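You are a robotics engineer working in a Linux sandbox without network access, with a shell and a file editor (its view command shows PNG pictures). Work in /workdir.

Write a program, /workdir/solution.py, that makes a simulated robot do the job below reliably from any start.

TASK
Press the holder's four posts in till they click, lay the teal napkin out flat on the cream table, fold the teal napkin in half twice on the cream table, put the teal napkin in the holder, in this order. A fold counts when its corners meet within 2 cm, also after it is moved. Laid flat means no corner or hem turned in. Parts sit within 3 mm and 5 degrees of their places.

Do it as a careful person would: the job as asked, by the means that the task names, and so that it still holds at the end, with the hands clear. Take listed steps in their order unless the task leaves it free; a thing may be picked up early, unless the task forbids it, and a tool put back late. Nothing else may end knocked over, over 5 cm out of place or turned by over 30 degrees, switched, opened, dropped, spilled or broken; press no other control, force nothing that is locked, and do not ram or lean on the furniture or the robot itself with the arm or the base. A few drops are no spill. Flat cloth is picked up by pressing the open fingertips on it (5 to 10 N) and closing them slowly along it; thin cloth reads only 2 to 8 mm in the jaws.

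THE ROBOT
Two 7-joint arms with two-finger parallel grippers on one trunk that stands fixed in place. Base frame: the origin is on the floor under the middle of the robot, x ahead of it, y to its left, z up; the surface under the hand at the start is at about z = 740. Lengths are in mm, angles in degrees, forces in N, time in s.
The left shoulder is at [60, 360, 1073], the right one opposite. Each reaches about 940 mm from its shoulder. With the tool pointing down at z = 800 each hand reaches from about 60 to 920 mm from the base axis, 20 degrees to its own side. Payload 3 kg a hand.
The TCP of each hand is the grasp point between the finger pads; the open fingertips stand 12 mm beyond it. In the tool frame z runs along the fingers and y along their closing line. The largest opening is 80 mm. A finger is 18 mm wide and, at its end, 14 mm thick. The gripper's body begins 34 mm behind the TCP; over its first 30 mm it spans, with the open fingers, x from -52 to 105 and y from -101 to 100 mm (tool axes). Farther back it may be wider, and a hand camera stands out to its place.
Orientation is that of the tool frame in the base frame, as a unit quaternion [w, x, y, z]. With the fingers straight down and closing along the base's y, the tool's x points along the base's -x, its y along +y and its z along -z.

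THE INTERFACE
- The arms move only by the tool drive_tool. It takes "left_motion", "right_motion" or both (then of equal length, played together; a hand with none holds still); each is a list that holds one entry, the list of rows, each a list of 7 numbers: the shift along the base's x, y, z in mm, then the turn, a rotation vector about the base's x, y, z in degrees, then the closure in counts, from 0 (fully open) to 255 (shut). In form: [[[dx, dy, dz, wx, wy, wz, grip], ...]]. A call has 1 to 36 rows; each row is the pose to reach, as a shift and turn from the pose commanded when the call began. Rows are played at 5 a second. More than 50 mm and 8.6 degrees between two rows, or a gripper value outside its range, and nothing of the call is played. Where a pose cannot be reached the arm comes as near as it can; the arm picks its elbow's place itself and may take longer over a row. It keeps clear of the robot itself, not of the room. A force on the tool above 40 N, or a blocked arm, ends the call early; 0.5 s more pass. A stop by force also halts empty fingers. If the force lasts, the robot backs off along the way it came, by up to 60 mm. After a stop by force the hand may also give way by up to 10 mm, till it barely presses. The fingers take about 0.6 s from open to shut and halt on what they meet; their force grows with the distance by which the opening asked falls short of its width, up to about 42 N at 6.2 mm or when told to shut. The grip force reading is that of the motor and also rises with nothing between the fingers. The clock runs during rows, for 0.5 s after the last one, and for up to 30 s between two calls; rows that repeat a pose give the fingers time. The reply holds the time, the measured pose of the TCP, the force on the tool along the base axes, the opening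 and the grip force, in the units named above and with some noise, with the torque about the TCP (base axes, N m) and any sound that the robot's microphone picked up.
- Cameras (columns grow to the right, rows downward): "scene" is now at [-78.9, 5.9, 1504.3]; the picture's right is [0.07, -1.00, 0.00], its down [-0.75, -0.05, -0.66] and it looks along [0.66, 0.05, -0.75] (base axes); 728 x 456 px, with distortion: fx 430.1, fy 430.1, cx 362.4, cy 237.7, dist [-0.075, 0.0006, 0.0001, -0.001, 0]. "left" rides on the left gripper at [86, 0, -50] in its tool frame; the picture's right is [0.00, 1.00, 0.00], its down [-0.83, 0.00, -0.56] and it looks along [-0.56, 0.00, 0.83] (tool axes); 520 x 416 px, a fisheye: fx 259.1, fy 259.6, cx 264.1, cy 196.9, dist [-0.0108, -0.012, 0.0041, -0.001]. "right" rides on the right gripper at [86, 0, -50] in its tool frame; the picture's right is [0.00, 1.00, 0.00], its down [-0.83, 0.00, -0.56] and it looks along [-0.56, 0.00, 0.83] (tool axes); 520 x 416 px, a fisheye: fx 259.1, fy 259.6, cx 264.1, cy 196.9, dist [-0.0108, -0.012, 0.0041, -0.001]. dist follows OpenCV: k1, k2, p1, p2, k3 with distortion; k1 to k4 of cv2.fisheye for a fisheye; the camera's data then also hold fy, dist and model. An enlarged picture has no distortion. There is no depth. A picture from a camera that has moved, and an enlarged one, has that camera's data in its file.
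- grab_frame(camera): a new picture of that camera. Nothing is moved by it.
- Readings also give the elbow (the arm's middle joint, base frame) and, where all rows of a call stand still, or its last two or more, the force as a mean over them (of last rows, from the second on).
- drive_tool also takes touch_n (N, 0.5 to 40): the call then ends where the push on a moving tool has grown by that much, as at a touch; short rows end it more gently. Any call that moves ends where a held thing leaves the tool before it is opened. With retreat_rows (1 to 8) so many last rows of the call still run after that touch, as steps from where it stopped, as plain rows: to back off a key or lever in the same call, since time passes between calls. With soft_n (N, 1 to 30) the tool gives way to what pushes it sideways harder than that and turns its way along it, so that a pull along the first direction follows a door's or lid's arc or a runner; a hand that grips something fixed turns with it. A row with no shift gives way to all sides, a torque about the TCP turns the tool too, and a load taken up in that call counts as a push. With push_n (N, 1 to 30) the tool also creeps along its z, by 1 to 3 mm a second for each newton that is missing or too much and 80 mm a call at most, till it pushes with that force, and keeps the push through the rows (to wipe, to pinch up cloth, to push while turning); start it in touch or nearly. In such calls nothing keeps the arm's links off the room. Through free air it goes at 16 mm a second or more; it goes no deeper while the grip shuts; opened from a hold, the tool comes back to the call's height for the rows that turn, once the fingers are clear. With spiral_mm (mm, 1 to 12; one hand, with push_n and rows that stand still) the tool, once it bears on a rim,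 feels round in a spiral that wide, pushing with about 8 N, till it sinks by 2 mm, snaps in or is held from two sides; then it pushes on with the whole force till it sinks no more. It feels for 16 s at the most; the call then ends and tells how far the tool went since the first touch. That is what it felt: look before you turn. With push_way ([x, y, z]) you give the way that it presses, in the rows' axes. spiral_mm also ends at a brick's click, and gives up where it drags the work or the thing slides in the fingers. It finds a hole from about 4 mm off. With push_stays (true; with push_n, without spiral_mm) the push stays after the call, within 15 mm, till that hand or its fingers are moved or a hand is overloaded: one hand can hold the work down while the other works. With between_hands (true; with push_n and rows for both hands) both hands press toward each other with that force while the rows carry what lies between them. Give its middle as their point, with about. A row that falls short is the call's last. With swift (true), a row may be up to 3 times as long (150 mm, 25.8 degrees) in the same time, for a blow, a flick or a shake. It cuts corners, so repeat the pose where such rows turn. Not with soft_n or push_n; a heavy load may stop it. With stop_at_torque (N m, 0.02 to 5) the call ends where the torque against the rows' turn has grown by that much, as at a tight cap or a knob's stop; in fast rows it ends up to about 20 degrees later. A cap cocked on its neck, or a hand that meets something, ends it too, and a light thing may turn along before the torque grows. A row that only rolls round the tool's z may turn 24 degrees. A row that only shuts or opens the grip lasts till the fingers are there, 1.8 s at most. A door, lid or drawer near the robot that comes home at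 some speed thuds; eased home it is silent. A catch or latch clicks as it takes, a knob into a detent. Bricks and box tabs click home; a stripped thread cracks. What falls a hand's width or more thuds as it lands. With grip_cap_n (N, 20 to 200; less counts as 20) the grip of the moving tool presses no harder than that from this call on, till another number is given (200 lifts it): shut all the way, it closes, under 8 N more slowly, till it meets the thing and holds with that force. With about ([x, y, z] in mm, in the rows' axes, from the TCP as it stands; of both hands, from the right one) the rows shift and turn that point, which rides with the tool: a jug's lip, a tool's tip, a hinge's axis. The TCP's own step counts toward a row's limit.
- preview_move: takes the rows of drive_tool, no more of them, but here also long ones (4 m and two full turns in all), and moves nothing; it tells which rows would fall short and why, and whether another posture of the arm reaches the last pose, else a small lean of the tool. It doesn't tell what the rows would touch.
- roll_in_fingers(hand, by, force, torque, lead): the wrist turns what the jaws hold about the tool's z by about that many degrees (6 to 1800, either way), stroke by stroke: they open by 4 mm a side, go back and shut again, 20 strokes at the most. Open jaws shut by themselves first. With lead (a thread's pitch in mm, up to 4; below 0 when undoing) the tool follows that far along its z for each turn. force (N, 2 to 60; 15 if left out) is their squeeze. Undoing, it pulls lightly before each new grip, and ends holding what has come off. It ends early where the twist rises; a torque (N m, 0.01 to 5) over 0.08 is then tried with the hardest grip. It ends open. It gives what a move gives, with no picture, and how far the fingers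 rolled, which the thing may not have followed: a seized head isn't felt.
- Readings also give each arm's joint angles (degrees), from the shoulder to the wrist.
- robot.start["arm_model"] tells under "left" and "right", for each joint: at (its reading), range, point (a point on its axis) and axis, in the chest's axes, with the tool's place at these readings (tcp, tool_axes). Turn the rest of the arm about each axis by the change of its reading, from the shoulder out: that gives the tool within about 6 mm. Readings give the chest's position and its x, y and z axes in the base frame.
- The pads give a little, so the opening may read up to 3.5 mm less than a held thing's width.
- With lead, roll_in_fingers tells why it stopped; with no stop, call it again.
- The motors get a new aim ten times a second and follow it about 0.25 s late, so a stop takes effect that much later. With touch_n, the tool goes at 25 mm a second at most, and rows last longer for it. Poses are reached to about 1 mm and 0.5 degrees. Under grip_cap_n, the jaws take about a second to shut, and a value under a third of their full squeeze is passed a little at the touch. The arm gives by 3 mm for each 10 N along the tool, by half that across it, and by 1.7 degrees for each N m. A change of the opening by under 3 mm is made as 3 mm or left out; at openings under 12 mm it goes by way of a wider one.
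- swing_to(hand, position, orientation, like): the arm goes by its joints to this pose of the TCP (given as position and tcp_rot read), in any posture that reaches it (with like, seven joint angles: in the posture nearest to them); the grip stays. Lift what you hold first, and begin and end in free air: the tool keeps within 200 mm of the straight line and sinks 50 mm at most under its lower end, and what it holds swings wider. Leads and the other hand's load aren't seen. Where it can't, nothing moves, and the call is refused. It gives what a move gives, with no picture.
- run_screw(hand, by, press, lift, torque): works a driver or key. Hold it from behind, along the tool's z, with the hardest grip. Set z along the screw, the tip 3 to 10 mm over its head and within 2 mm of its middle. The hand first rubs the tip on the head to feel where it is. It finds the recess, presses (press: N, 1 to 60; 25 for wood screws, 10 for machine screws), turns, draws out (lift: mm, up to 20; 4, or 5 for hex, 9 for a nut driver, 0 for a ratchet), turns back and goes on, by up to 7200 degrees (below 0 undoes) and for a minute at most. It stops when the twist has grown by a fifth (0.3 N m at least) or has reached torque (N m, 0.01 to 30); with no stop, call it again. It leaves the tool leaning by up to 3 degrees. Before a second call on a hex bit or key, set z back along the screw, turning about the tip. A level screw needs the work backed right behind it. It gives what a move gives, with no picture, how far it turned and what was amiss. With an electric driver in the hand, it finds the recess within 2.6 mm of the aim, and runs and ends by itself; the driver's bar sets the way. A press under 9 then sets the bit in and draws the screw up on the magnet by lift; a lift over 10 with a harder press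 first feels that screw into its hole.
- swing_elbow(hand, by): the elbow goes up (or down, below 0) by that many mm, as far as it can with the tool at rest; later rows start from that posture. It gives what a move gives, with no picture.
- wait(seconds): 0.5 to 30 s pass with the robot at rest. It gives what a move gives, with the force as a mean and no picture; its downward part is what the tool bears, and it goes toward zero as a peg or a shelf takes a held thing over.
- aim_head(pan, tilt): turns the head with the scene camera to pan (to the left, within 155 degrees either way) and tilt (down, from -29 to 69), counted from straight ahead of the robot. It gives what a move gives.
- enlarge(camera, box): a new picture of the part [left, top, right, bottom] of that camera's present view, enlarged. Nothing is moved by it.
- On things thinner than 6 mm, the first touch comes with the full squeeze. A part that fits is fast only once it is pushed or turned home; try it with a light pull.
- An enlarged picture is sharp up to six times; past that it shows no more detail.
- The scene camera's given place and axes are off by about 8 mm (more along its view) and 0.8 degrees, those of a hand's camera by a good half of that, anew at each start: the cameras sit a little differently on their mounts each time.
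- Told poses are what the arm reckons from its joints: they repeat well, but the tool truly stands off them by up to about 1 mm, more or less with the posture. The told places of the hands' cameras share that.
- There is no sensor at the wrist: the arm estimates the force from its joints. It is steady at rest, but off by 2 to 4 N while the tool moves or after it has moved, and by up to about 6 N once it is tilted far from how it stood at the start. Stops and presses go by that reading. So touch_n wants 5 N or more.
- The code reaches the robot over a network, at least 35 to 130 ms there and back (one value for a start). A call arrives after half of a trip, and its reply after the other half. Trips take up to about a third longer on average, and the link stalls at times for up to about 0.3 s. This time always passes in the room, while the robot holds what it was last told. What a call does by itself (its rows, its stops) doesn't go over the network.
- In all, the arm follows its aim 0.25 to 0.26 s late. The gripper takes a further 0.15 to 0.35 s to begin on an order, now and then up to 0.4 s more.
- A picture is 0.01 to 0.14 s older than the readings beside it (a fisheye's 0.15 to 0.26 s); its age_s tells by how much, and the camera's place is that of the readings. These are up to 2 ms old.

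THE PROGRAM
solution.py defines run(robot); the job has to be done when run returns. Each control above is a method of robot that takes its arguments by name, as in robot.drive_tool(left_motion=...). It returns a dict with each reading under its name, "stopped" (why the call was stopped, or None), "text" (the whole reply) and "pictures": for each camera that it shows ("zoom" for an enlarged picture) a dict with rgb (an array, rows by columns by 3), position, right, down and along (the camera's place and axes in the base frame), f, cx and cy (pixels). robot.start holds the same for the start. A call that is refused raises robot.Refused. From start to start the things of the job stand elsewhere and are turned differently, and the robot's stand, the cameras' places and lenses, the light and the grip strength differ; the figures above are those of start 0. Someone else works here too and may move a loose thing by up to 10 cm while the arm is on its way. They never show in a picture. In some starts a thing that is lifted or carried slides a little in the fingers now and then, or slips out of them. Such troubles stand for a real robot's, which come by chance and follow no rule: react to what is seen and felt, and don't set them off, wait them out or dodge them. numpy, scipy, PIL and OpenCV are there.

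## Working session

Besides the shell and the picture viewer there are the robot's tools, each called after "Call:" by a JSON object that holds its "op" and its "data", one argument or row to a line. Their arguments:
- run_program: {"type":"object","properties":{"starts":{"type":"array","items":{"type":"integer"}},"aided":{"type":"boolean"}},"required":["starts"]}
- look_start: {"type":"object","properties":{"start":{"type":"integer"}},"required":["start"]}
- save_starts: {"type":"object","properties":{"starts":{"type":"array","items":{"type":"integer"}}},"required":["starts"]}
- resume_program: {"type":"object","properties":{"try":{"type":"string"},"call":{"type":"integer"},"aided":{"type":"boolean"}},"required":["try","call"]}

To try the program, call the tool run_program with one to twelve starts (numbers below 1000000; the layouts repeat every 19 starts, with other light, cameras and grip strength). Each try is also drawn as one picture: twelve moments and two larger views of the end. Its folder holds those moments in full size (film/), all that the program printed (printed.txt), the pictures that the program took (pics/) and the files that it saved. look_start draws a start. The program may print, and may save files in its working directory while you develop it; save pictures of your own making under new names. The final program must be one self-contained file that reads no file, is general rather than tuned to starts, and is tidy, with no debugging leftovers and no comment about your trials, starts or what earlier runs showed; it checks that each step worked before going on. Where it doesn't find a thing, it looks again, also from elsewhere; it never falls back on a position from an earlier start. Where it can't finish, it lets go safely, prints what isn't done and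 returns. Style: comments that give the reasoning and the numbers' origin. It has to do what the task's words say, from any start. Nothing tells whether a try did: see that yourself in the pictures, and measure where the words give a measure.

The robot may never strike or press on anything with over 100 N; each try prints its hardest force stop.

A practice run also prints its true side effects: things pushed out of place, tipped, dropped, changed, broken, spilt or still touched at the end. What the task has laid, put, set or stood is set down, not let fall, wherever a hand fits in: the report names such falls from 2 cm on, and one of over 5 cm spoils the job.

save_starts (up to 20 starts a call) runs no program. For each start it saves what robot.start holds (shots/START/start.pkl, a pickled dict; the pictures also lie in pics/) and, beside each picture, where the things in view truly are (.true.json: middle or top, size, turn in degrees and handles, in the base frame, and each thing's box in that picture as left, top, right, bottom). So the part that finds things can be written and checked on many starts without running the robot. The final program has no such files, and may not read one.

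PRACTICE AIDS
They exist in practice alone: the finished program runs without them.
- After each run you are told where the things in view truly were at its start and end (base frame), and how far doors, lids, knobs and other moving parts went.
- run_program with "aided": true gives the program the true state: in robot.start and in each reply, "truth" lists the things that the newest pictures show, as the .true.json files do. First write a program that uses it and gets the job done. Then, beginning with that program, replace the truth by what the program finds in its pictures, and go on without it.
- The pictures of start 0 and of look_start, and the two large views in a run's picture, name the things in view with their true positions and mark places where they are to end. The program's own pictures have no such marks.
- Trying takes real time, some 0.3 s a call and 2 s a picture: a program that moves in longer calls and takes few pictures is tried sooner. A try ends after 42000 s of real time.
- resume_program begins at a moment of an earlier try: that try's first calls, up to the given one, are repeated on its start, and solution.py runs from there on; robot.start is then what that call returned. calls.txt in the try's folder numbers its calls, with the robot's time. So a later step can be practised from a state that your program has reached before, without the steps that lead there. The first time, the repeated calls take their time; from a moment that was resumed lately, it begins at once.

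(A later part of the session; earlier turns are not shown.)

```bash
cd /workdir; cut -c1-300 runs/067_start11/log.txt; python /tmp/seq.py 067_start11 down,ironed,after,held,fold 5 0.75
```

```text
SFOLD 46.0 24.0 7 4 t 349.5
no plan None [522.  249.1] [523.  -92.9] {'left': [(7.635130348292269, <[522.  249.1 752. ] yaw -90 lean [ 0. -0.]>), (10.364869651707732, <[522.  249.1 752. ] yaw 90 lean [-0.  0.]>)], 'right': [(6.017010141970513, <[523.  -92.9 752. ] yaw 90 lean [-0.  0.]>)]}Traceback (most recent call last):
  File "/tmp/seq.py", line 5, in <module>
    D=[d for d in pickle.load(open(f'/workdir/runs/{r}/seen.pkl','rb')) if d['tag'] in tags]
                              ~~~~^^^^^^^^^^^^^^^^^^^^^^^^^^^^^^^^^^^^
FileNotFoundError: [Errno 2] No such file or directory: '/workdir/runs/067_start11/seen.pkl'
```

```bash
cd /workdir; cat > /tmp/t11.py <<'E'
exec(open('/tmp/off.py').read())
r=room_for('055_start11'); r.in_block=[0,1,2,3]; n=m.Napkin(r); H=n.hands
t=open('/workdir/src/z29.py').read(); exec(t[:t.index('def errs')],m.__dict__)
poses={'left':m.Pose([545,249,752],-90),'right':m.Pose([546,-93,752],90)}
hold=m.Hold(poses); print(r.lane,r.holder,r.block)
for w in m.s_way(hold,np.array([555.,r.lane-45]),0,304,70,425): print(w, w and [(bool(r.clear(h,p,0)),round(r.leeway(p,0))) for h,p in w.items()])
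E
python /tmp/t11.py | tail -9
```

```text
{'left': <[ 385.   212.5 1091. ] yaw -90 lean [-16.   0.]>, 'right': <[ 385.  -129.5 1091. ] yaw 90 lean [-16.   0.]>} [(True, 328), (True, 331)]
{'left': <[ 385.   212.5 1066. ] yaw -90 lean [-16.   0.]>, 'right': <[ 385.  -129.5 1066. ] yaw 90 lean [-16.   0.]>} [(True, 307), (True, 310)]
{'left': <[ 570.   212.5 1001. ] yaw -90 lean [0. 0.]>, 'right': <[ 570.  -129.5 1001. ] yaw 90 lean [0. 0.]>} [(True, 228), (True, 204)]
{'left': <[750.  212.5 861. ] yaw -90 lean [0. 0.]>, 'right': <[ 750.  -129.5  861. ] yaw 90 lean [0. 0.]>} [(True, 84), (True, 92)]
{'left': <[723.5 212.5 843.1] yaw -90 lean [0. 0.]>, 'right': <[ 723.5 -129.5  843.1] yaw 90 lean [0. 0.]>} [(True, 67), (True, 71)]
{'left': <[698.9 212.5 833.8] yaw -90 lean [0. 0.]>, 'right': <[ 698.9 -129.5  833.8] yaw 90 lean [0. 0.]>} [(True, 61), (True, 55)]
{'left': <[679.1 212.5 818.9] yaw -90 lean [0. 0.]>, 'right': <[ 679.1 -129.5  818.9] yaw 90 lean [0. 0.]>} [(True, 48), (True, 40)]
{'left': <[664.9 212.5 800.5] yaw -90 lean [0. 0.]>, 'right': <[ 664.9 -129.5  800.5] yaw 90 lean [0. 0.]>} [(True, 35), (True, 22)]
{'left': <[656.  212.5 779. ] yaw -90 lean [0. 0.]>, 'right': <[ 656.  -129.5  779. ] yaw 90 lean [0. 0.]>} [(True, 29), (False, 0)]
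```

```bash
cd /workdir; sed -i 's/np.array(\[555.,n.room.lane-45\])/np.array([555.,n.room.lane-25])/; s/SIDE\[h\]\*14\*a/SIDE[h]*24*a/' src/z29.py; sed -i 's/545,249/545,239/; s/546,-93/546,-83/; s/lane-45/lane-25/' /tmp/t11.py;  python /tmp/t11.py | tail -2; python src/build.py z29.py state=055_start11
```

```text
{'left': <[664.9 222.5 800.5] yaw -90 lean [0. 0.]>, 'right': <[664.9 -99.5 800.5] yaw 90 lean [0. 0.]>} [(True, 29), (True, 22)]
{'left': <[656.  222.5 779. ] yaw -90 lean [0. 0.]>, 'right': <[656.  -99.5 779. ] yaw 90 lean [0. 0.]>} [(True, 22), (False, 0)]
2365 lines
```

Call:
{"op": "resume_program", "data": {
  "try": "055_start11",
  "call": 211,
  "aided": true
}}

```text
start 11: the program ran to its end; ended at 350 s after 1 calls; force stops 0; side effects: none; picture: runs/068_start11/film.png
truly, at the start (base frame, mm): napkin holder middle [669.0, -214.0, 749.0], turned -94.0 degrees; beech post middle [608.0, 372.0, 778.0], turned -101.0 degrees; beech post middle [657.0, 362.0, 778.0], turned -101.0 degrees; beech post middle [706.0, 352.0, 778.0], turned -101.0 degrees; beech post middle [755.0, 342.0, 778.0], turned -101.0 degrees; teal napkin middle [649.0, 181.0, 763.0], its own corners [[565.0, 176.0, 741.0], [666.0, 65.0, 741.0], [644.0, 150.0, 794.0], [603.0, 307.0, 741.0]], 20% lying open; cream table top [770.0, 20.0, 740.0], turned -90.0 degrees; holder top [669.0, -214.0, 758.0], turned -94.0 degrees; drilled block middle [682.0, 357.0, 749.0], turned -101.0 degrees
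truly, at the end (base frame, mm): napkin holder middle [658.0, -333.0, 749.0], turned -92.0 degrees; beech post middle [608.0, 373.0, 778.0], turned -101.0 degrees; beech post middle [657.0, 363.0, 778.0], turned -101.0 degrees; beech post middle [706.0, 354.0, 778.0], turned -99.0 degrees; beech post middle [661.0, -211.0, 779.0], turned -120.0 degrees; teal napkin middle [659.0, 84.0, 741.0], its own corners [[844.0, 267.0, 742.0], [475.0, 263.0, 752.0], [476.0, -107.0, 741.0], [839.0, -85.0, 741.0]], 97% lying open; cream table top [770.0, 20.0, 740.0], turned -90.0 degrees; holder top [658.0, -333.0, 758.0], turned -92.0 degrees
```

```bash
cd /workdir; cut -c1-300 runs/068_start11/log.txt; python /tmp/seq.py 068_start11 down,ironed,after,held,fold 5 0.75
```

```text
SFOLD 46.0 24.0 7 4 t 349.5
no plan None [522.1 239.1] [522.9 -82.9] {'left': [(7.518547147918273, <[522.1 239.1 752. ] yaw -90 lean [ 0. -0.]>), (10.481452852081729, <[522.1 239.1 752. ] yaw 90 lean [-0.  0.]>)], 'right': [(5.924883196287005, <[522.9 -82.9 752. ] yaw 90 lean [-0.  0.]>)]}Traceback (most recent call last):
  File "/tmp/seq.py", line 5, in <module>
    D=[d for d in pickle.load(open(f'/workdir/runs/{r}/seen.pkl','rb')) if d['tag'] in tags]
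                              ~~~~^^^^^^^^^^^^^^^^^^^^^^^^^^^^^^^^^^^^
FileNotFoundError: [Errno 2] No such file or directory: '/workdir/runs/068_start11/seen.pkl'
```

```bash
cd /workdir; sed -i 's/np.array(\[555.,n.room.lane-25\])/np.array([555.,n.room.lane-5])/' src/z29.py; sed -i 's/lane-25/lane-5/' /tmp/t11.py;  python /tmp/t11.py | grep -c False;  python /tmp/t11.py | tail -1; python src/build.py z29.py state=055_start11
```

```text
0
{'left': <[656.  242.5 779. ] yaw -90 lean [0. 0.]>, 'right': <[656.  -79.5 779. ] yaw 90 lean [0. 0.]>} [(True, 5), (True, 16)]
2365 lines
```

Call:
{"op": "resume_program", "data": {
  "try": "055_start11",
  "call": 211,
  "aided": true
}}

```text
start 11: the program ran to its end; ended at 394 s after 38 calls; force stops 0; side effects: none; picture: runs/069_start11/film.png
truly, at the start (base frame, mm): napkin holder middle [669.0, -214.0, 749.0], turned -94.0 degrees; beech post middle [608.0, 372.0, 778.0], turned -101.0 degrees; beech post middle [657.0, 362.0, 778.0], turned -101.0 degrees; beech post middle [706.0, 352.0, 778.0], turned -101.0 degrees; beech post middle [755.0, 342.0, 778.0], turned -101.0 degrees; teal napkin middle [649.0, 181.0, 763.0], its own corners [[565.0, 176.0, 741.0], [666.0, 65.0, 741.0], [644.0, 150.0, 794.0], [603.0, 307.0, 741.0]], 20% lying open; cream table top [770.0, 20.0, 740.0], turned -90.0 degrees; holder top [669.0, -214.0, 758.0], turned -94.0 degrees; drilled block middle [682.0, 357.0, 749.0], turned -101.0 degrees
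truly, at the end (base frame, mm): napkin holder middle [658.0, -333.0, 749.0], turned -92.0 degrees; beech post middle [608.0, 373.0, 778.0], turned -101.0 degrees; beech post middle [657.0, 363.0, 778.0], turned -101.0 degrees; beech post middle [706.0, 354.0, 778.0], turned -99.0 degrees; beech post middle [661.0, -211.0, 779.0], turned -120.0 degrees; teal napkin middle [546.0, 88.0, 744.0], its own corners [[438.0, 270.0, 741.0], [494.0, 255.0, 742.0], [516.0, -101.0, 742.0], [446.0, -93.0, 741.0]], 52% lying open; cream table top [770.0, 20.0, 740.0], turned -90.0 degrees; holder top [658.0, -333.0, 758.0], turned -92.0 degrees
```

```bash
cd /workdir; cut -c1-300 runs/069_start11/log.txt; python /tmp/seq.py 069_start11 down,ironed,after,held,fold 5 0.75
```

```text
SFOLD 46.0 24.0 7 4 t 349.5
  pinch <[522.1 239.1 752. ] yaw -90 lean [ 0. -0.]> <[522.9 -82.9 752. ] yaw 90 lean [-0.  0.]> off [ 0.4 -0.   1.4] [-0.4 -0.6  2.1] F [5.4 5.6] w [1.8, 2.0] t 366.0
 held [[-30, 341, -12], [-29, -23, -25]]
 hang [1.8, 2.0] [[18, 351, -324], [-29, 337, -33], [-22, -24, -36], [11, -13, -319]]
  arc corr [-67.   2.] 0.5 [[-211, 356, -92], [-16, 338, -40], [-9, -21, -44], [-211, -14, -92]]
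  over corr [0. 0.] 0.5 [[-92, 354, -66], [-19, 337, -41], [-8, -22, -44], [-92, -16, -66]]
ERR down [[57, -17, 1], [71, -4, 1]] max 381
ERR ironed [[56, -15, 0], [71, -9, 0]] max 379
ERR after [[56, -15, 1], [70, -9, 1]] max 379
SEE fold [550.  84. -90.] 372 198 fill 0.932 cell 0.0 area 69 C 3 | open 0.52 top 760 hems 58 357 70 363 diag 379 351 z [741 742 742 741] t 394
```

View /workdir/v/a.png

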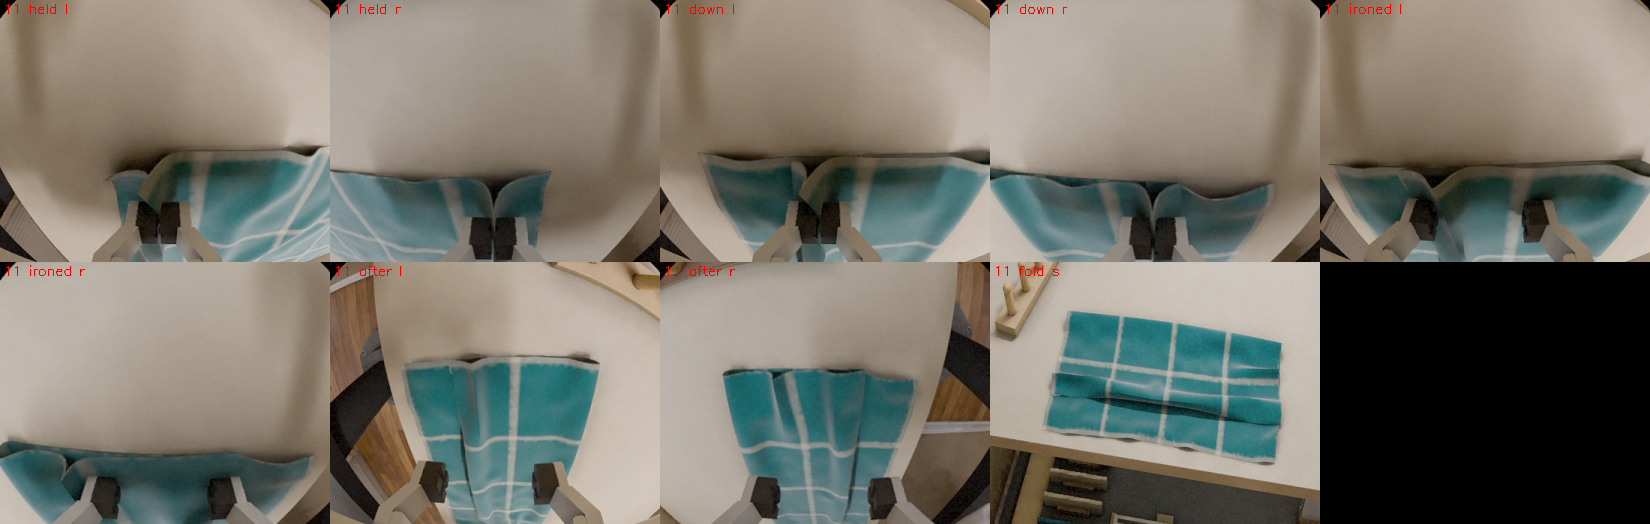

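```bash
cd /workdir; grep -H "SEE fold_first\|SEE fold_second\|SEE again\|SEE f1\|SEE f2\|SEE loaded" runs/0[3-5]*/log.txt | sed 's/runs\///; s/\/log.txt:SEE//; s/_start/./; s/\[[^]]*\] \([0-9]* [0-9]*\) fill \([0-9.]*\).*top/\1 \2 top/; s/ t [0-9]*$//' | cut -c1-120 | tail -70
```

```text
039.9 loaded 192 178 0.939 top 778 hems 12 19 5 7 diag 9 18 z [759 765 763 759]
040.9 loaded 197 187 0.923 top 776 hems 9 17 12 8 diag 19 9 z [759 763 759 759]
041.9 loaded 184 184 0.946 top 773 hems 10 13 17 5 diag 13 14 z [759 762 763 759]
052.0 fold_first 376 186 0.897 top 765 hems 373 13 376 18 diag 385 364 z [741 745 741 741]
052.0 again 367 202 0.96 top 757 hems 370 35 376 34 diag 378 371 z [744 743 741 741]
052.0 again 379 205 0.935 top 755 hems 368 39 377 55 diag 391 359 z [741 745 741 741]
052.0 fold_first 368 189 0.912 top 771 hems 377 27 371 40 diag 384 367 z [741 741 741 742]
052.0 again 372 186 0.922 top 768 hems 378 42 369 5 diag 365 382 z [741 741 741 743]
052.0 again 365 183 0.928 top 770 hems 368 54 366 4 diag 364 370 z [741 741 741 743]
052.0 fold_second 208 191 0.884 top 766 hems 41 44 7 9 diag 3 47 z [741 741 741 741]
052.0 again 240 227 0.724 top 768 hems 28 134 21 105 diag 125 115 z [741 744 741 742]
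052.0 fold_first 377 185 0.935 top 759 hems 370 17 376 18 diag 381 366 z [742 747 741 741]
052.0 fold_second 198 185 0.912 top 760 hems 12 20 3 25 diag 24 19 z [742 750 743 743]
052.0 again 241 209 0.724 top 776 hems 13 123 68 114 diag 134 101 z [743 744 743 740]
052.0 fold_first 377 184 0.905 top 765 hems 19 372 25 370 diag 389 353 z [741 741 742 750]
052.0 again 373 185 0.909 top 769 hems 14 374 28 369 diag 371 371 z [741 741 743 748]
052.0 again 373 185 0.908 top 768 hems 13 370 36 369 diag 372 367 z [741 741 743 748]
052.0 fold_first 377 184 0.902 top 764 hems 14 373 20 370 diag 384 359 z [741 741 741 745]
052.0 again 384 194 0.902 top 764 hems 30 375 24 368 diag 392 350 z [741 745 741 745]
052.0 again 388 197 0.907 top 759 hems 42 373 28 368 diag 395 346 z [741 745 741 746]
052.10 fold_first 384 193 0.88 top 762 hems 370 32 361 38 diag 397 333 z [741 755 741 741]
052.10 again 380 200 0.921 top 763 hems 368 32 362 36 diag 393 338 z [741 754 741 741]
052.10 again 382 201 0.934 top 759 hems 370 35 361 33 diag 390 342 z [741 754 742 741]
052.10 fold_first 377 189 0.905 top 764 hems 364 20 379 26 diag 381 362 z [749 751 741 741]
052.10 again 387 198 0.878 top 760 hems 364 32 377 40 diag 394 347 z [743 751 741 741]
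052.10 again 390 201 0.893 top 762 hems 365 37 373 53 diag 397 343 z [741 751 741 741]
052.11 fold_first 383 186 0.926 top 766 hems 25 372 30 374 diag 395 351 z [741 741 744 745]
052.11 again 383 186 0.926 top 766 hems 25 372 30 374 diag 395 351 z [741 741 744 745]
052.11 again 383 186 0.927 top 766 hems 25 372 30 374 diag 395 351 z [741 741 744 745]
052.11 fold_second 225 207 0.795 top 764 hems 19 85 69 7 diag 70 17 z [741 741 741 741]
052.11 fold_first 382 190 0.904 top 756 hems 357 29 362 20 diag 380 338 z [744 741 747 742]
052.11 again 382 190 0.905 top 756 hems 357 29 362 20 diag 380 338 z [744 741 747 742]
052.11 again 382 190 0.904 top 756 hems 357 29 362 20 diag 380 338 z [744 741 747 742]
052.11 fold_first 374 189 0.928 top 758 hems 366 22 378 20 diag 388 356 z [748 742 741 741]
052.11 fold_second 205 179 0.881 top 763 hems 12 25 5 23 diag 21 26 z [753 743 741 741]
052.11 again 258 227 0.709 top 762 hems 30 139 25 117 diag 111 147 z [751 749 743 742]
052.17 fold_first 369 202 0.937 top 755 hems 373 32 369 36 diag 378 366 z [741 744 741 741]
052.17 again 369 202 0.939 top 755 hems 373 32 369 36 diag 378 366 z [741 744 741 741]
052.17 again 369 202 0.938 top 755 hems 373 32 369 36 diag 378 366 z [741 744 741 741]
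052.17 fold_first 370 187 0.926 top 767 hems 378 11 368 24 diag 388 358 z [741 741 741 741]
052.17 fold_second 200 194 0.906 top 770 hems 29 12 9 35 diag 40 6 z [741 743 743 742]
052.17 again 205 197 0.879 top 766 hems 51 89 41 103 diag 134 54 z [762 749 741 748]
052.17 again 204 199 0.899 top 774 hems 41 102 42 105 diag 136 67 z [741 755 741 748]
052.17 fold_first 372 183 0.931 top 761 hems 20 372 9 377 diag 386 363 z [741 741 741 741]
052.17 fold_second 194 187 0.912 top 767 hems 23 6 17 13 diag 27 15 z [741 741 741 741]
052.17 again 207 198 0.92 top 759 hems 34 24 22 26 diag 48 18 z [743 744 741 742]
052.17 again 241 231 0.805 top 767 hems 154 34 113 55 diag 161 114 z [743 741 741 741]
052.17 fold_first 375 182 0.919 top 760 hems 17 377 16 372 diag 389 360 z [741 741 741 741]
052.17 again 375 182 0.92 top 760 hems 17 377 16 372 diag 389 360 z [741 741 741 741]
052.17 again 375 183 0.92 top 760 hems 17 377 16 372 diag 389 360 z [741 741 741 741]
052.17 fold_second 198 192 0.88 top 770 hems 29 10 18 23 diag 39 9 z [741 741 741 741]
052.17 again 237 204 0.833 top 760 hems 33 48 31 49 diag 80 21 z [747 747 742 741]
052.17 fold_first 371 186 0.93 top 758 hems 367 24 374 13 diag 385 356 z [741 741 741 742]
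052.17 fold_second 207 184 0.891 top 766 hems 5 22 10 27 diag 24 26 z [743 741 741 751]
052.17 again 240 220 0.716 top 769 hems 3 131 17 142 diag 134 140 z [741 741 750 752]
052.6 fold_first 379 188 0.904 top 765 hems 371 12 377 10 diag 383 365 z [742 742 741 741]
052.6 again 376 193 0.931 top 756 hems 371 20 376 31 diag 388 360 z [743 742 741 741]
052.6 fold_second 260 181 0.746 top 773 hems 9 125 26 144 diag 133 136 z [741 741 741 741]
052.6 fold_first 376 182 0.921 top 765 hems 375 14 372 27 diag 388 359 z [741 741 741 741]
052.6 again 387 189 0.901 top 764 hems 375 40 372 33 diag 400 345 z [741 741 741 741]
052.6 again 381 190 0.892 top 765 hems 374 40 368 26 diag 394 348 z [741 741 741 742]
052.6 fold_first 374 179 0.918 top 762 hems 365 22 375 10 diag 384 356 z [741 741 741 742]
052.6 again 391 200 0.87 top 757 hems 366 46 375 57 diag 406 332 z [741 741 741 743]
052.6 again 392 215 0.828 top 756 hems 363 52 376 75 diag 409 325 z [741 741 741 743]
052.6 fold_first 374 182 0.923 top 753 hems 19 368 13 375 diag 387 357 z [741 743 742 741]
052.6 again 379 182 0.931 top 758 hems 24 367 22 374 diag 391 350 z [741 742 741 741]
052.6 again 382 193 0.901 top 756 hems 29 367 38 374 diag 396 345 z [741 743 742 741]
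052.6 fold_first 368 187 0.926 top 769 hems 8 374 26 372 diag 367 378 z [741 741 743 741]
052.6 fold_second 198 189 0.905 top 767 hems 19 23 13 11 diag 5 25 z [742 741 741 741]
052.6 again 228 192 0.796 top 787 hems 165 41 132 10 diag 132 166 z [743 758 747 746]
```

```bash
cd /workdir; grep -h "SEE\|hang" runs/039_start9/log.txt runs/040_start9/log.txt runs/041_start9/log.txt | sed 's/ fill.*top/ top/' | cut -c1-120 | tail -16; python - <<'E'
t=open('src/z27.py').read()
t=t[:t.index('def run')]+'''def smooth(n,inset=32.,push=4):
    H,rig=n.hands,n.rig; o=n.see('s1'); C=tc(n,'scene')[:,:2]; s=np.argsort(-C[:,1]); ends=dict(zip(HANDS,(C[s[:2]],C[s[2:]])))
    a=unit(ends['left'].mean(0)-ends['right'].mean(0)); ah=-left_of(a)
    P={h:Pinch(e[np.argmax(e@ah)]-SIDE[h]*inset*a+17*ah,angle_of(ah)+90,0.,push=push,tilts=(0,-15)) for h,e in ends.items()}
    poses=H.plan(P,lambda hold:[hold.poses(hold.middle+125*ah,TOUCH_Z,hold.angle)])
    if poses is None or not H.hover(P,poses): log('no plan',{h:H.stances(h,p) for h,p in P.items()}); return
    for d in (0,85):
        H.descend({h:p.moved(at(d*ah,10)) for h,p in poses.items()},0.); H.press(push,HANDS)
        H.work_jaws(80.,dict.fromkeys(HANDS,40*ah),12,push_n=push,push_way=STRAIGHT_DOWN); H.shift(25*UP,speed=80)
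    H.shift(80*UP); kp(n,'smooth')
def run(robot):
    room=Room(robot); restore(room); room.in_block=[1,2,3]; n=Napkin(room); rig=room.rig
    smooth(n)
    fold2(n,np.array([590.,110.]))
'''
open('src/z30.py','w').write(t)
E
python src/build.py z30.py state=055_start11
```

```text
SEE square [622. 152.  -4.] 190 183 top 757 hems 6 4 4 6 diag 7 4 z [741 745 744 741] t 905
  hang [11.2, 9.7] | open 0.06 top 1004 hems 35 27 4 5 diag 9 30 z [820 847 825 823] <[489.2 -69.4 994.7] yaw -94 lean [
SEE loaded [ 590. -134.    0.] 192 178 top 778 hems 12 19 5 7 diag 9 18 z [759 765 763 759] t 942
SEE square [622. 151.  -5.] 191 183 top 757 hems 6 4 4 6 diag 7 4 z [741 745 744 741] t 906
  hang [2.9, 2.5] | open 0.06 top 1001 hems 23 18 8 8 diag 14 19 z [816 832 815 815]
SEE loaded [ 584. -141.    2.] 197 187 top 776 hems 9 17 12 8 diag 19 9 z [759 763 759 759] t 943
SEE end [ 622. -215.   -6.] 198 186 top 776 hems 9 16 11 8 diag 19 9 z [759 762 759 759] t 964
SEE square [622. 151.  -5.] 191 183 top 757 hems 6 4 4 6 diag 7 4 z [741 745 744 741] t 906
  hang [3.1, 3.6] | open 0.06 top 1006 hems 24 14 18 9 diag 19 20 z [821 841 839 822]
SEE loaded [ 606. -135.   -1.] 184 184 top 773 hems 10 13 17 5 diag 13 14 z [759 762 763 759] t 948
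2382 lines
```

Call:
{"op": "resume_program", "data": {
  "try": "060_start11",
  "call": 247,
  "aided": true
}}

```text
start 11: the program ran to its end; ended at 483 s after 53 calls; force stops 0; side effects: none; picture: runs/070_start11/film.png
truly, at the start (base frame, mm): napkin holder middle [669.0, -214.0, 749.0], turned -94.0 degrees; beech post middle [608.0, 372.0, 778.0], turned -101.0 degrees; beech post middle [657.0, 362.0, 778.0], turned -101.0 degrees; beech post middle [706.0, 352.0, 778.0], turned -101.0 degrees; beech post middle [755.0, 342.0, 778.0], turned -101.0 degrees; teal napkin middle [649.0, 181.0, 763.0], its own corners [[565.0, 176.0, 741.0], [666.0, 65.0, 741.0], [644.0, 150.0, 794.0], [603.0, 307.0, 741.0]], 20% lying open; cream table top [770.0, 20.0, 740.0], turned -90.0 degrees; holder top [669.0, -214.0, 758.0], turned -94.0 degrees; drilled block middle [682.0, 357.0, 749.0], turned -101.0 degrees
truly, at the end (base frame, mm): napkin holder middle [658.0, -333.0, 749.0], turned -92.0 degrees; beech post middle [608.0, 373.0, 778.0], turned -101.0 degrees; beech post middle [657.0, 363.0, 778.0], turned -101.0 degrees; beech post middle [706.0, 354.0, 778.0], turned -99.0 degrees; beech post middle [661.0, -211.0, 779.0], turned -120.0 degrees; teal napkin middle [583.0, 130.0, 745.0], its own corners [[448.0, 128.0, 741.0], [498.0, 48.0, 751.0], [519.0, 5.0, 741.0], [450.0, 125.0, 741.0]], 31% lying open; cream table top [770.0, 20.0, 740.0], turned -90.0 degrees; holder top [658.0, -333.0, 758.0], turned -92.0 degrees
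```

```bash
cd /workdir; cut -c1-300 runs/070_start11/log.txt; python /tmp/seq.py 070_start11 smooth,s1,fhover,hang,after,held,fold 5 0.75
```

```text
SEE s1 [584. 100.  87.] 367 181 fill 0.938 cell 0.0 area 62 C 2 | open 0.5 top 760 hems 13 372 7 376 diag 375 374 z [741 752 744 741] t 396
SEE s1 [673. 109. -72.] 373 183 fill 0.914 cell 0.0 area 63 C 2 | open 0.48 top 756 hems 14 367 7 373 diag 368 372 z [741 753 744 741] t 435
FOLD2 64.0 9.0 9 W 184.51031720978455 t 434.6
 before [[-187, 169, -149], [-182, 165, -146], [183, 163, -137], [185, 171, -149]]
  pinch <[590.3  92.  753.9] yaw 18 lean [14.3  4.5]> <[744.3 140.7 753.9] yaw -162 lean [-14.3  -4.5]> off [0.5 1.1 2.5] [ 1.  -0.7  1.1] F [7.5 8.2] w [10.0, 3.2] t 460.4
 held [[-164, 170, -23], [-150, 177, -22], [158, 160, -11], [165, 163, -23]]
 hang [3.2, 8.8] [[28, -66, -228], [3, -174, -166], [-11, -148, -179], [9, -71, -229]]
 down [[-215, -68, -19], [-146, -186, -19], [-168, -144, -9], [-217, -64, -19]]
ERR after [[-48, 77, -10], [21, -43, -10], [-50, 80, -10]] max 142
SEE fold [582. 125.   2.] 234 234 fill 0.734 cell 0.0 area 40 C 0 | open 0.31 top 765 hems 95 49 138 4 diag 142 91 z [741 751 741 741] t 483
```

```bash
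cd /workdir; ls; wc -l src/*.py; cat /tmp/ed.py; cat src/build.py; ls runs | tail -20
```

```text
bak
pics
runs
shots
solution.py
src
start0
v
   378 src/a_core.py
   290 src/b_vision.py
    63 src/base0.py
    20 src/build.py
   305 src/c_room.py
   438 src/d_posts.py
    34 src/dev.py
   166 src/e_shape.py
   256 src/f_cloth.py
   399 src/g_napkin.py
    19 src/h_main.py
    13 src/layouts.py
    28 src/sheet.py
    26 src/x1.py
    31 src/x2.py
     8 src/x3.py
    24 src/x4.py
     0 src/z0.py
    15 src/z1.py
    24 src/z10.py
    17 src/z11.py
     8 src/z12.py
     5 src/z13.py
     3 src/z14.py
    36 src/z15.py
    29 src/z16.py
    10 src/z17.py
     3 src/z18.py
     4 src/z19.py
    93 src/z2.py
    27 src/z20.py
    55 src/z21.py
   110 src/z22.py
    61 src/z23.py
    66 src/z24.py
    73 src/z25.py
    66 src/z26.py
    65 src/z27.py
    18 src/z28.py
    59 src/z29.py
    74 src/z3.py
    76 src/z30.py
    47 src/z4.py
    63 src/z5.py
    53 src/z6.py
    45 src/z6h.py
    55 src/z7.py
     3 src/z8.py
    19 src/z9.py
    34 src/zdev.py
  3814 total
def sub(path, old, new, cnt=1):
    t=open(path).read()
    assert t.count(old)>=1, (path, old[:60])
    open(path,'w').write(t.replace(old,new) if cnt==0 else t.replace(old,new,cnt))
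def between(path, a, b, new):
    t=open(path).read(); i=t.index(a); j=t.index(b,i) if b else len(t)
    open(path,'w').write(t[:i]+new+t[j:])
A,B,C,D,E_,F,G=['/workdir/src/%s.py'%n for n in('a_core','b_vision','c_room','d_posts','e_shape','f_cloth','g_napkin')]
import sys,glob,re
# usage: build.py main_file [final]
parts=sorted(glob.glob('/workdir/src/[a-y]_*.py'))+[f'/workdir/src/{sys.argv[1]}']
final='final' in sys.argv
if not final: parts.insert(-1,'/workdir/src/zdev.py')
out=[]
for p in parts:
    t=open(p).read()
    if final:
        t=re.sub(r'(?ms)^[ ]*# DEV<\n.*?^[ ]*# DEV>\n','',t)
        t=''.join(l for l in t.splitlines(True) if '# DEV' not in l)
    out.append(t.strip('\n')+'\n')
st=[a[6:] for a in sys.argv if a.startswith('state=')]
if st:
    import base64; out.append('STATE=%r\n'%base64.b64encode(open(f'/workdir/runs/{st[0]}/state.pkl','rb').read()))
src='\n\n'.join(out)
src=re.sub(r'\n{4,}','\n\n\n',src)
compile(src,'solution.py','exec')
open('/workdir/solution.py','w').write(src)
print(len(src.splitlines()),'lines')
055_start5
055_start6
055_start7
055_start8
055_start9
056_start11
057_start11
058_start11
059_start11
060_start11
061_start11
062_start11
063_start11
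064_start11
065_start11
066_start11
067_start11
068_start11
069_start11
070_start11
```

```bash
cd /workdir; cat src/a_core.py
```

```text
import contextlib
import itertools
import math

import cv2
import numpy as np
from scipy import ndimage, optimize
from scipy.spatial.transform import Rotation
import time, pickle, json  # DEV
np.set_printoptions(precision=1, suppress=True, linewidth=200)  # DEV
def log(*a): open("log.txt", "a").write(" ".join(str(x) for x in a) + "\n")  # DEV

# Lengths are in mm, angles in degrees, forces in N; places are in the base frame.

# ---- The robot, from its description ----
HANDS = ("left", "right")
OTHER = {"left": "right", "right": "left"}
SIDE = {"left": 1.0, "right": -1.0}
SHOULDER = {"left": np.array([60.0, 360.0, 1073.0]), "right": np.array([60.0, -360.0, 1073.0])}
DOWN = np.diag([-1.0, 1.0, -1.0])   # fingers down, hand camera toward the robot
UP = np.array([0.0, 0.0, 1.0])
FULL_OPEN = 80.0
TIP = 12.0                          # the fingertips stand this far beyond the TCP
FINGER = (18.0, 14.0)               # a fingertip's width and thickness
WRIST_BACK, WRIST_OFF = 207.0, 88.0  # the wrist's middle from the TCP (arm model)
UPPER_ARM, FOREARM = 327.0, 393.0   # (arm model)
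ELBOW_MAX_Y = 388.0                 # the elbow bulges by 95 mm, and the wall on the left may stand at 515
ARM_MAX, ARM_MIN = 690.0, 245.0     # shoulder to wrist: 719 stretched, 225 folded, less a margin
ROLL_RANGE = {"left": (-195.0, 105.0), "right": (-105.0, 195.0)}  # last joint, less 14 degrees
MAX_ROWS = 36

TABLE_Z = 740.0


class Trouble(Exception):
    """A step has failed in a way that trying again does not mend."""


# ---- Geometry ----

def unit(v):
    v = np.asarray(v, float)
    return v / max(np.linalg.norm(v), 1e-9)


def heading(deg):
    """The level unit vector at that angle from the base's x."""
    return np.array([math.cos(math.radians(deg)), math.sin(math.radians(deg))])


def angle_of(v):
    return math.degrees(math.atan2(v[1], v[0]))


def wrap(deg, period=360.0):
    return (deg + period / 2) % period - period / 2


def left_of(v):
    return np.array([-v[1], v[0]])


def at(xy, z):
    return np.array([xy[0], xy[1], z], float)


def dist(a, b):
    return float(np.linalg.norm(np.asarray(a, float) - np.asarray(b, float)))


def placed(points, pose):
    """Points of a thing's own plane in the base frame; its pose is (x, y, angle)."""
    u = heading(pose[2])
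    return np.asarray(pose[:2]) + np.asarray(points, float) @ np.array([u, left_of(u)])


def rectangle(length, width):
    return np.array([[-1, -1], [1, -1], [1, 1], [-1, 1]]) * [length / 2, width / 2]


class Pose:
    """A tool pose: the TCP, a yaw about the vertical and a lean.

    At yaw 0 the hand camera looks along +x and the jaws close along y. The
    lean is a level vector: the fingers point that way by its length in degrees.
    Blending these numbers never winds the wrist the long way round.
    """

    def __init__(self, p, yaw=0.0, lean=(0.0, 0.0)):
        self.p, self.yaw, self.lean = np.array(p, float), float(yaw), np.array(lean, float)

    @property
    def rot(self):
        swing, turn = (cv2.Rodrigues(np.radians(v))[0] for v in ([self.lean[1], -self.lean[0], 0], [0, 0, self.yaw]))
        return swing @ turn @ DOWN

    def moved(self, shift):
        return Pose(self.p + shift, self.yaw, self.lean)

    @property
    def tilt(self):
        return float(self.lean @ heading(self.yaw))

    def at_height(self, z):
        return Pose(at(self.p, z), self.yaw, self.lean)

    def blend(self, other, t):
        return Pose(self.p + t * (other.p - self.p), self.yaw + t * (other.yaw - self.yaw),
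                    self.lean + t * (other.lean - self.lean))
    def __repr__(self): return f"<{self.p} yaw {self.yaw:.0f} lean {self.lean}>"  # DEV


def tilted(p, yaw, tilt):
    """A pose tilted about the jaws' closing line, so both fingertips stay level; above 0 the camera dips."""
    return Pose(p, yaw, tilt * heading(yaw))


def dip(tilt):
    """How far under the TCP a tilted finger's lowest edge lies."""
    return TIP * math.cos(math.radians(tilt)) + FINGER[0] / 2 * math.sin(math.radians(abs(tilt)))


def bearing(hand, p):
    """The direction from that hand's shoulder to a place."""
    return angle_of(np.asarray(p)[:2] - SHOULDER[hand][:2])


def wrist_of(hand, pose):
    z = pose.rot[:, 2]
    flange = pose.p - WRIST_BACK * z
    # The wrist's middle lies beside the tool's axis, toward the forearm, which comes from above.
    back = SHOULDER[hand] + 150.0 * UP - flange
    return flange + WRIST_OFF * unit(back - (back @ z) * z)


def elbow_of(hand, wrist):
    """The elbow stands in the arm's upright plane; a hand drawn in sends it back and outward."""
    arm = wrist - SHOULDER[hand]
    length = np.linalg.norm(arm)
    rise = math.asin(arm[2] / length) + math.acos((UPPER_ARM ** 2 + length ** 2 - FOREARM ** 2) / (2 * UPPER_ARM * length))
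    return SHOULDER[hand] + UPPER_ARM * at(math.cos(rise) * unit(arm[:2]), math.sin(rise))


def reaches(hand, pose, spare=0.0):
    """Whether the arm gets there with its last joint in range and its elbow off the wall."""
    wrist, (low, high) = wrist_of(hand, pose), ROLL_RANGE[hand]
    return (ARM_MIN + spare <= dist(wrist, SHOULDER[hand]) <= ARM_MAX - spare
            and low <= pose.yaw - bearing(hand, pose.p) <= high
            and (hand == "right" or elbow_of(hand, wrist)[1] < max(ELBOW_MAX_Y, wrist[1])))


def wrist_bend(hand, pose):
    """The angle between forearm and fingers at a pose within reach."""
    wrist = wrist_of(hand, pose)
    return math.degrees(math.acos(unit(wrist - elbow_of(hand, wrist)) @ pose.rot[:, 2]))


# ---- Cameras ----

class View:
    """A picture with its camera's place, corrected by a mount error (turn, shift in its axes)."""

    def __init__(self, picture, error=np.zeros(6)):
        self.picture, self.rgb = picture, picture["rgb"]
        told = np.array([picture["right"], picture["down"], picture["along"]], float).T
        told = Rotation.from_matrix(told).as_matrix()
        self.axes = told @ Rotation.from_rotvec(error[:3], degrees=True).as_matrix()
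        self.eye = np.asarray(picture["position"], float) + told @ error[3:]
        self.focal = np.array([picture["f"], picture.get("fy", picture["f"])])
        self.middle = np.array([picture["cx"], picture["cy"]])
        self.size = np.array(self.rgb.shape[1::-1])

    def project(self, points):
        """The pixels of points (any shape ending in 3)."""
        c = (np.asarray(points, float) - self.eye) @ self.axes
        k, model = self.picture.get("dist"), self.picture.get("model")
        if model == "fisheye":
            r = np.maximum(np.hypot(c[..., 0], c[..., 1]), 1e-9)
            t = np.arctan2(r, c[..., 2])
            bent = t * (1 + k[0] * t ** 2 + k[1] * t ** 4 + k[2] * t ** 6 + k[3] * t ** 8)
            xy = c[..., :2] * (np.where(t < 1.5, bent, 9.0) / r)[..., None]
        else:
            xy = c[..., :2] / np.maximum(c[..., 2:], 1.0)
            if model == "radial":
                x, y = np.clip(xy[..., 0], -1.5, 1.5), np.clip(xy[..., 1], -1.5, 1.5)
                r2 = x * x + y * y
                gain = 1 + k[0] * r2 + k[1] * r2 ** 2 + k[4] * r2 ** 3
                xy = np.stack([x * gain + 2 * k[2] * x * y + k[3] * (r2 + 2 * x * x),
                               y * gain + k[2] * (r2 + 2 * y * y) + 2 * k[3] * x * y], -1)
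        return xy * self.focal + self.middle

    def rays(self, pixels):
        """Unit directions in the base frame through pixels (n by 2)."""
        xy = (np.asarray(pixels, float).reshape(-1, 1, 2) - self.middle) / self.focal
        k, model = self.picture.get("dist"), self.picture.get("model")
        if model == "fisheye":
            xy = cv2.fisheye.undistortPoints(xy, np.eye(3), np.asarray(k, float))
        elif model == "radial":
            xy = cv2.undistortPoints(xy, np.eye(3), np.asarray(k, float))
        d = np.c_[xy.reshape(-1, 2), np.ones(len(xy))] @ self.axes.T
        return d / np.linalg.norm(d, axis=1, keepdims=True)

    def on_level(self, pixels, z):
        """Where the rays through pixels meet the level plane at height z (n by 2)."""
        d = self.rays(pixels)
        return (self.eye + d * ((z - self.eye[2]) / np.minimum(d[:, 2], -1e-3))[:, None])[:, :2]

    def sample(self, points, image=None):
        """The picture's values at points (rows by columns by 3); 0 outside the picture."""
        uv = self.project(points).astype(np.float32)
        return cv2.remap(self.rgb if image is None else image, uv[..., 0], uv[..., 1], cv2.INTER_LINEAR)


class Chart:
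    """A level map seen from above, with x up and y to the left, `step` mm to a cell."""

    def __init__(self, centre, half, step):
        self.step = step
        self.origin = np.asarray(centre[:2], float) + half
        self.shape = tuple(np.round(np.ones(2) * 2 * half / step).astype(int) + 1)

    def places(self, cells):
        return self.origin - np.asarray(cells, float)[..., ::-1] * self.step

    def cells(self, places):
        """(column, row) of places."""
        return ((self.origin - np.asarray(places, float)[..., :2]) / self.step)[..., ::-1]

    def grid(self, z):
        rows, cols = np.indices(self.shape)
        return np.dstack([self.places(np.dstack([cols, rows])), np.full(self.shape, float(z))])

    def mask(self, polygon):
        out = np.zeros(self.shape, np.uint8)
        cv2.fillPoly(out, [np.round(self.cells(polygon) * 16).astype(np.int32)], 1, shift=4)
        return out > 0


# ---- The robot's calls ----

class Rig:
    """Keeps the latest readings and turns poses into rows."""

    def __init__(self, robot):
        self.robot = robot
        self.now = dict(robot.start)
        self.opening = {h: self.width(h) if self.width(h) > 16 else 0.0 for h in HANDS}
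        self.mount = {c: np.zeros(6) for c in ("scene",) + HANDS}
        self.clicks = 0

    def note(self, reply):
        self.now.update(reply)
        self.clicks += "snap" in str(reply.get("heard"))
        if reply.get("heard"): log("      heard", reply["heard"], self.now["time_s"])  # DEV
        if self.now["left_elbow"][1] > 410: log("      ELBOW", self.now["left_elbow"], self.pose("left"), self.now["left_joint angles"])  # DEV
        return reply

    def width(self, hand):
        return self.now[hand + "_width"]

    def force(self, hand):
        return np.array(self.now[hand + "_wrist_force"], float)

    def rot(self, hand):
        w, x, y, z = self.now[hand + "_tcp_rot"]
        return Rotation.from_quat([x, y, z, w]).as_matrix()

    def pose(self, hand):
        rot, p = self.rot(hand), self.now[hand + "_position"]
        z = rot[:, 2]
        lean = unit(z[:2]) * math.degrees(math.acos(np.clip(-z[2], -1, 1)))
        yaw = angle_of((Pose(p, 0.0, lean).rot @ DOWN).T @ -rot[:, 0])
        middle = bearing(hand, p) + np.mean(ROLL_RANGE[hand])
        return Pose(p, middle + wrap(yaw - middle), lean)

    @staticmethod
    def rows(start, steps):
        """The rows for [(pose, opening), ...] from a start; their turns run on past half a turn."""
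        rows, last = [], np.zeros(3)
        for pose, opening in steps:
            turn = Rotation.from_matrix(pose.rot @ start.rot.T).as_rotvec(degrees=True)
            last = min(turn, turn - 360 * unit(turn), key=lambda option: dist(option, last))
            rows.append([*map(float, pose.p - start.p), *map(float, last),
                         int(np.clip(round(255 * (1 - opening / FULL_OPEN)), 0, 255))])
        return rows

    def can_follow(self, way):
        """Whether the robot's own preview finds a list of {hand: pose} within reach and clear of itself."""
        motions = {hand + "_motion": [self.rows(self.pose(hand), [(poses[hand], 0) for poses in way])]
                   for hand in way[0]}
        try:
            text = self.robot.preview_move(**motions)["text"]
        except self.robot.Refused:
            log("      preview refused")  # DEV
            return False
        if "fall short" in text: log("      preview", text.replace("\n", " | ")[:200])  # DEV
        return "fall short" not in text

    def play(self, steps, **options):
        """Plays {hand: [(pose, opening), ...]}; a stop ends it."""
        starts = {hand: self.pose(hand) for hand in steps}
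        for first in range(0, len(next(iter(steps.values()))), MAX_ROWS):
            motions = {}
            for hand in steps:
                part = steps[hand][first:first + MAX_ROWS]
                motions[hand + "_motion"] = [self.rows(starts[hand], part)]
                starts[hand], self.opening[hand] = part[-1]
            reply = self.note(self.robot.drive_tool(**motions, **options))
            if reply["stopped"]:
                log("      stop:", reply["stopped"][:110], {h: self.pose(h) for h in steps})  # DEV
                break
        return reply

    def follow(self, ways, speed=200.0, opening=None, rest=0, **options):
        """Takes the hands through {hand: [poses]} together, starting and ending gently."""
        ways = {h: [self.pose(h)] + list(w) for h, w in ways.items()}
        legs = len(next(iter(ways.values()))) - 1
        # Each leg's length in rows: five rows a second, at most 45 mm and 7.5 degrees a row.
        spans = [max(max(dist(w[i].p, w[i + 1].p) / min(speed / 5, 45.0),
                         math.hypot(w[i + 1].yaw - w[i].yaw, dist(w[i].lean, w[i + 1].lean)) / 7.0, 1e-3)
                     for w in ways.values()) for i in range(legs)]
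        marks = np.r_[0.0, np.cumsum(spans)]
        count = math.ceil(marks[-1]) + (1 if marks[-1] > 1.5 else 0)
        steps = np.ones(count)
        steps[[0, -1]] = 0.5
        times = np.interp(np.cumsum(steps) / steps.sum() * marks[-1], marks, np.arange(legs + 1))
        rows = {}
        for hand, way in ways.items():
            gap = self.opening[hand] if opening is None else opening
            poses = [way[min(int(t), legs - 1)].blend(way[min(int(t), legs - 1) + 1], t - min(int(t), legs - 1))
                     for t in times]
            rows[hand] = [(pose, gap) for pose in poses + poses[-1:] * rest]
        return self.play(rows, **options)

    def go(self, goals, **options):
        return self.follow({h: [pose] for h, pose in goals.items()}, **options)

    def set_jaws(self, hands, opening, rows=1, rest=2, **options):
        """Takes the jaws to that opening in so many rows, with the hands at rest."""
        return self.play({h: [(self.pose(h), w) for w in [*np.linspace(self.opening[h], opening, rows + 1)[1:]] + [opening] * rest]
                          for h in hands}, **options)

    def swing(self, hand, pose, joints):
        """Goes to a pose by the joints, to the posture nearest to those angles; by rows if that is refused."""
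        x, y, z, w = map(float, Rotation.from_matrix(pose.rot).as_quat())
        try:
            self.note(self.robot.swing_to(hand=hand, position=pose.p.tolist(), orientation=[w, x, y, z],
                                          like=[float(angle) for angle in joints]))
        except self.robot.Refused:
            log("      swing refused")  # DEV
            self.go({hand: pose})

    def raise_elbow(self, hand):
        """Brings an elbow that has dodged outward back over its arm, if it can, with the tool at rest."""
        with contextlib.suppress(self.robot.Refused):
            self.note(self.robot.swing_elbow(hand=hand, by=80.0))

    def wait(self, seconds):
        return self.note(self.robot.wait(seconds=seconds))

    def look(self, camera):
        picture = self.note(self.robot.grab_frame(camera=camera))["pictures"][camera]
        return View(picture, self.mount[camera])

    def enlarge(self, view, points):
        """The part of the head's present view that holds these points, enlarged."""
        pixels = view.project(points)
        box = np.r_[np.maximum(pixels.min(0), 0), np.minimum(pixels.max(0), view.size - 1)]
        reply = self.note(self.robot.enlarge(camera="scene", box=[int(v) for v in box]))
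        return View(reply["pictures"]["zoom"], self.mount["scene"])
# DEV<


def devtruth(rig, name):
    t = rig.now.get("truth") or []
    t = t["things"] if isinstance(t, dict) else t
    return [(x.get("centre"), x.get("tilt"), x.get("yaw")) if "own_corners" not in x else (np.array(x["own_corners"]).astype(int).tolist(), x["lies_open"], x["top_z"]) for x in t if x["name"] == name]
# DEV>
```

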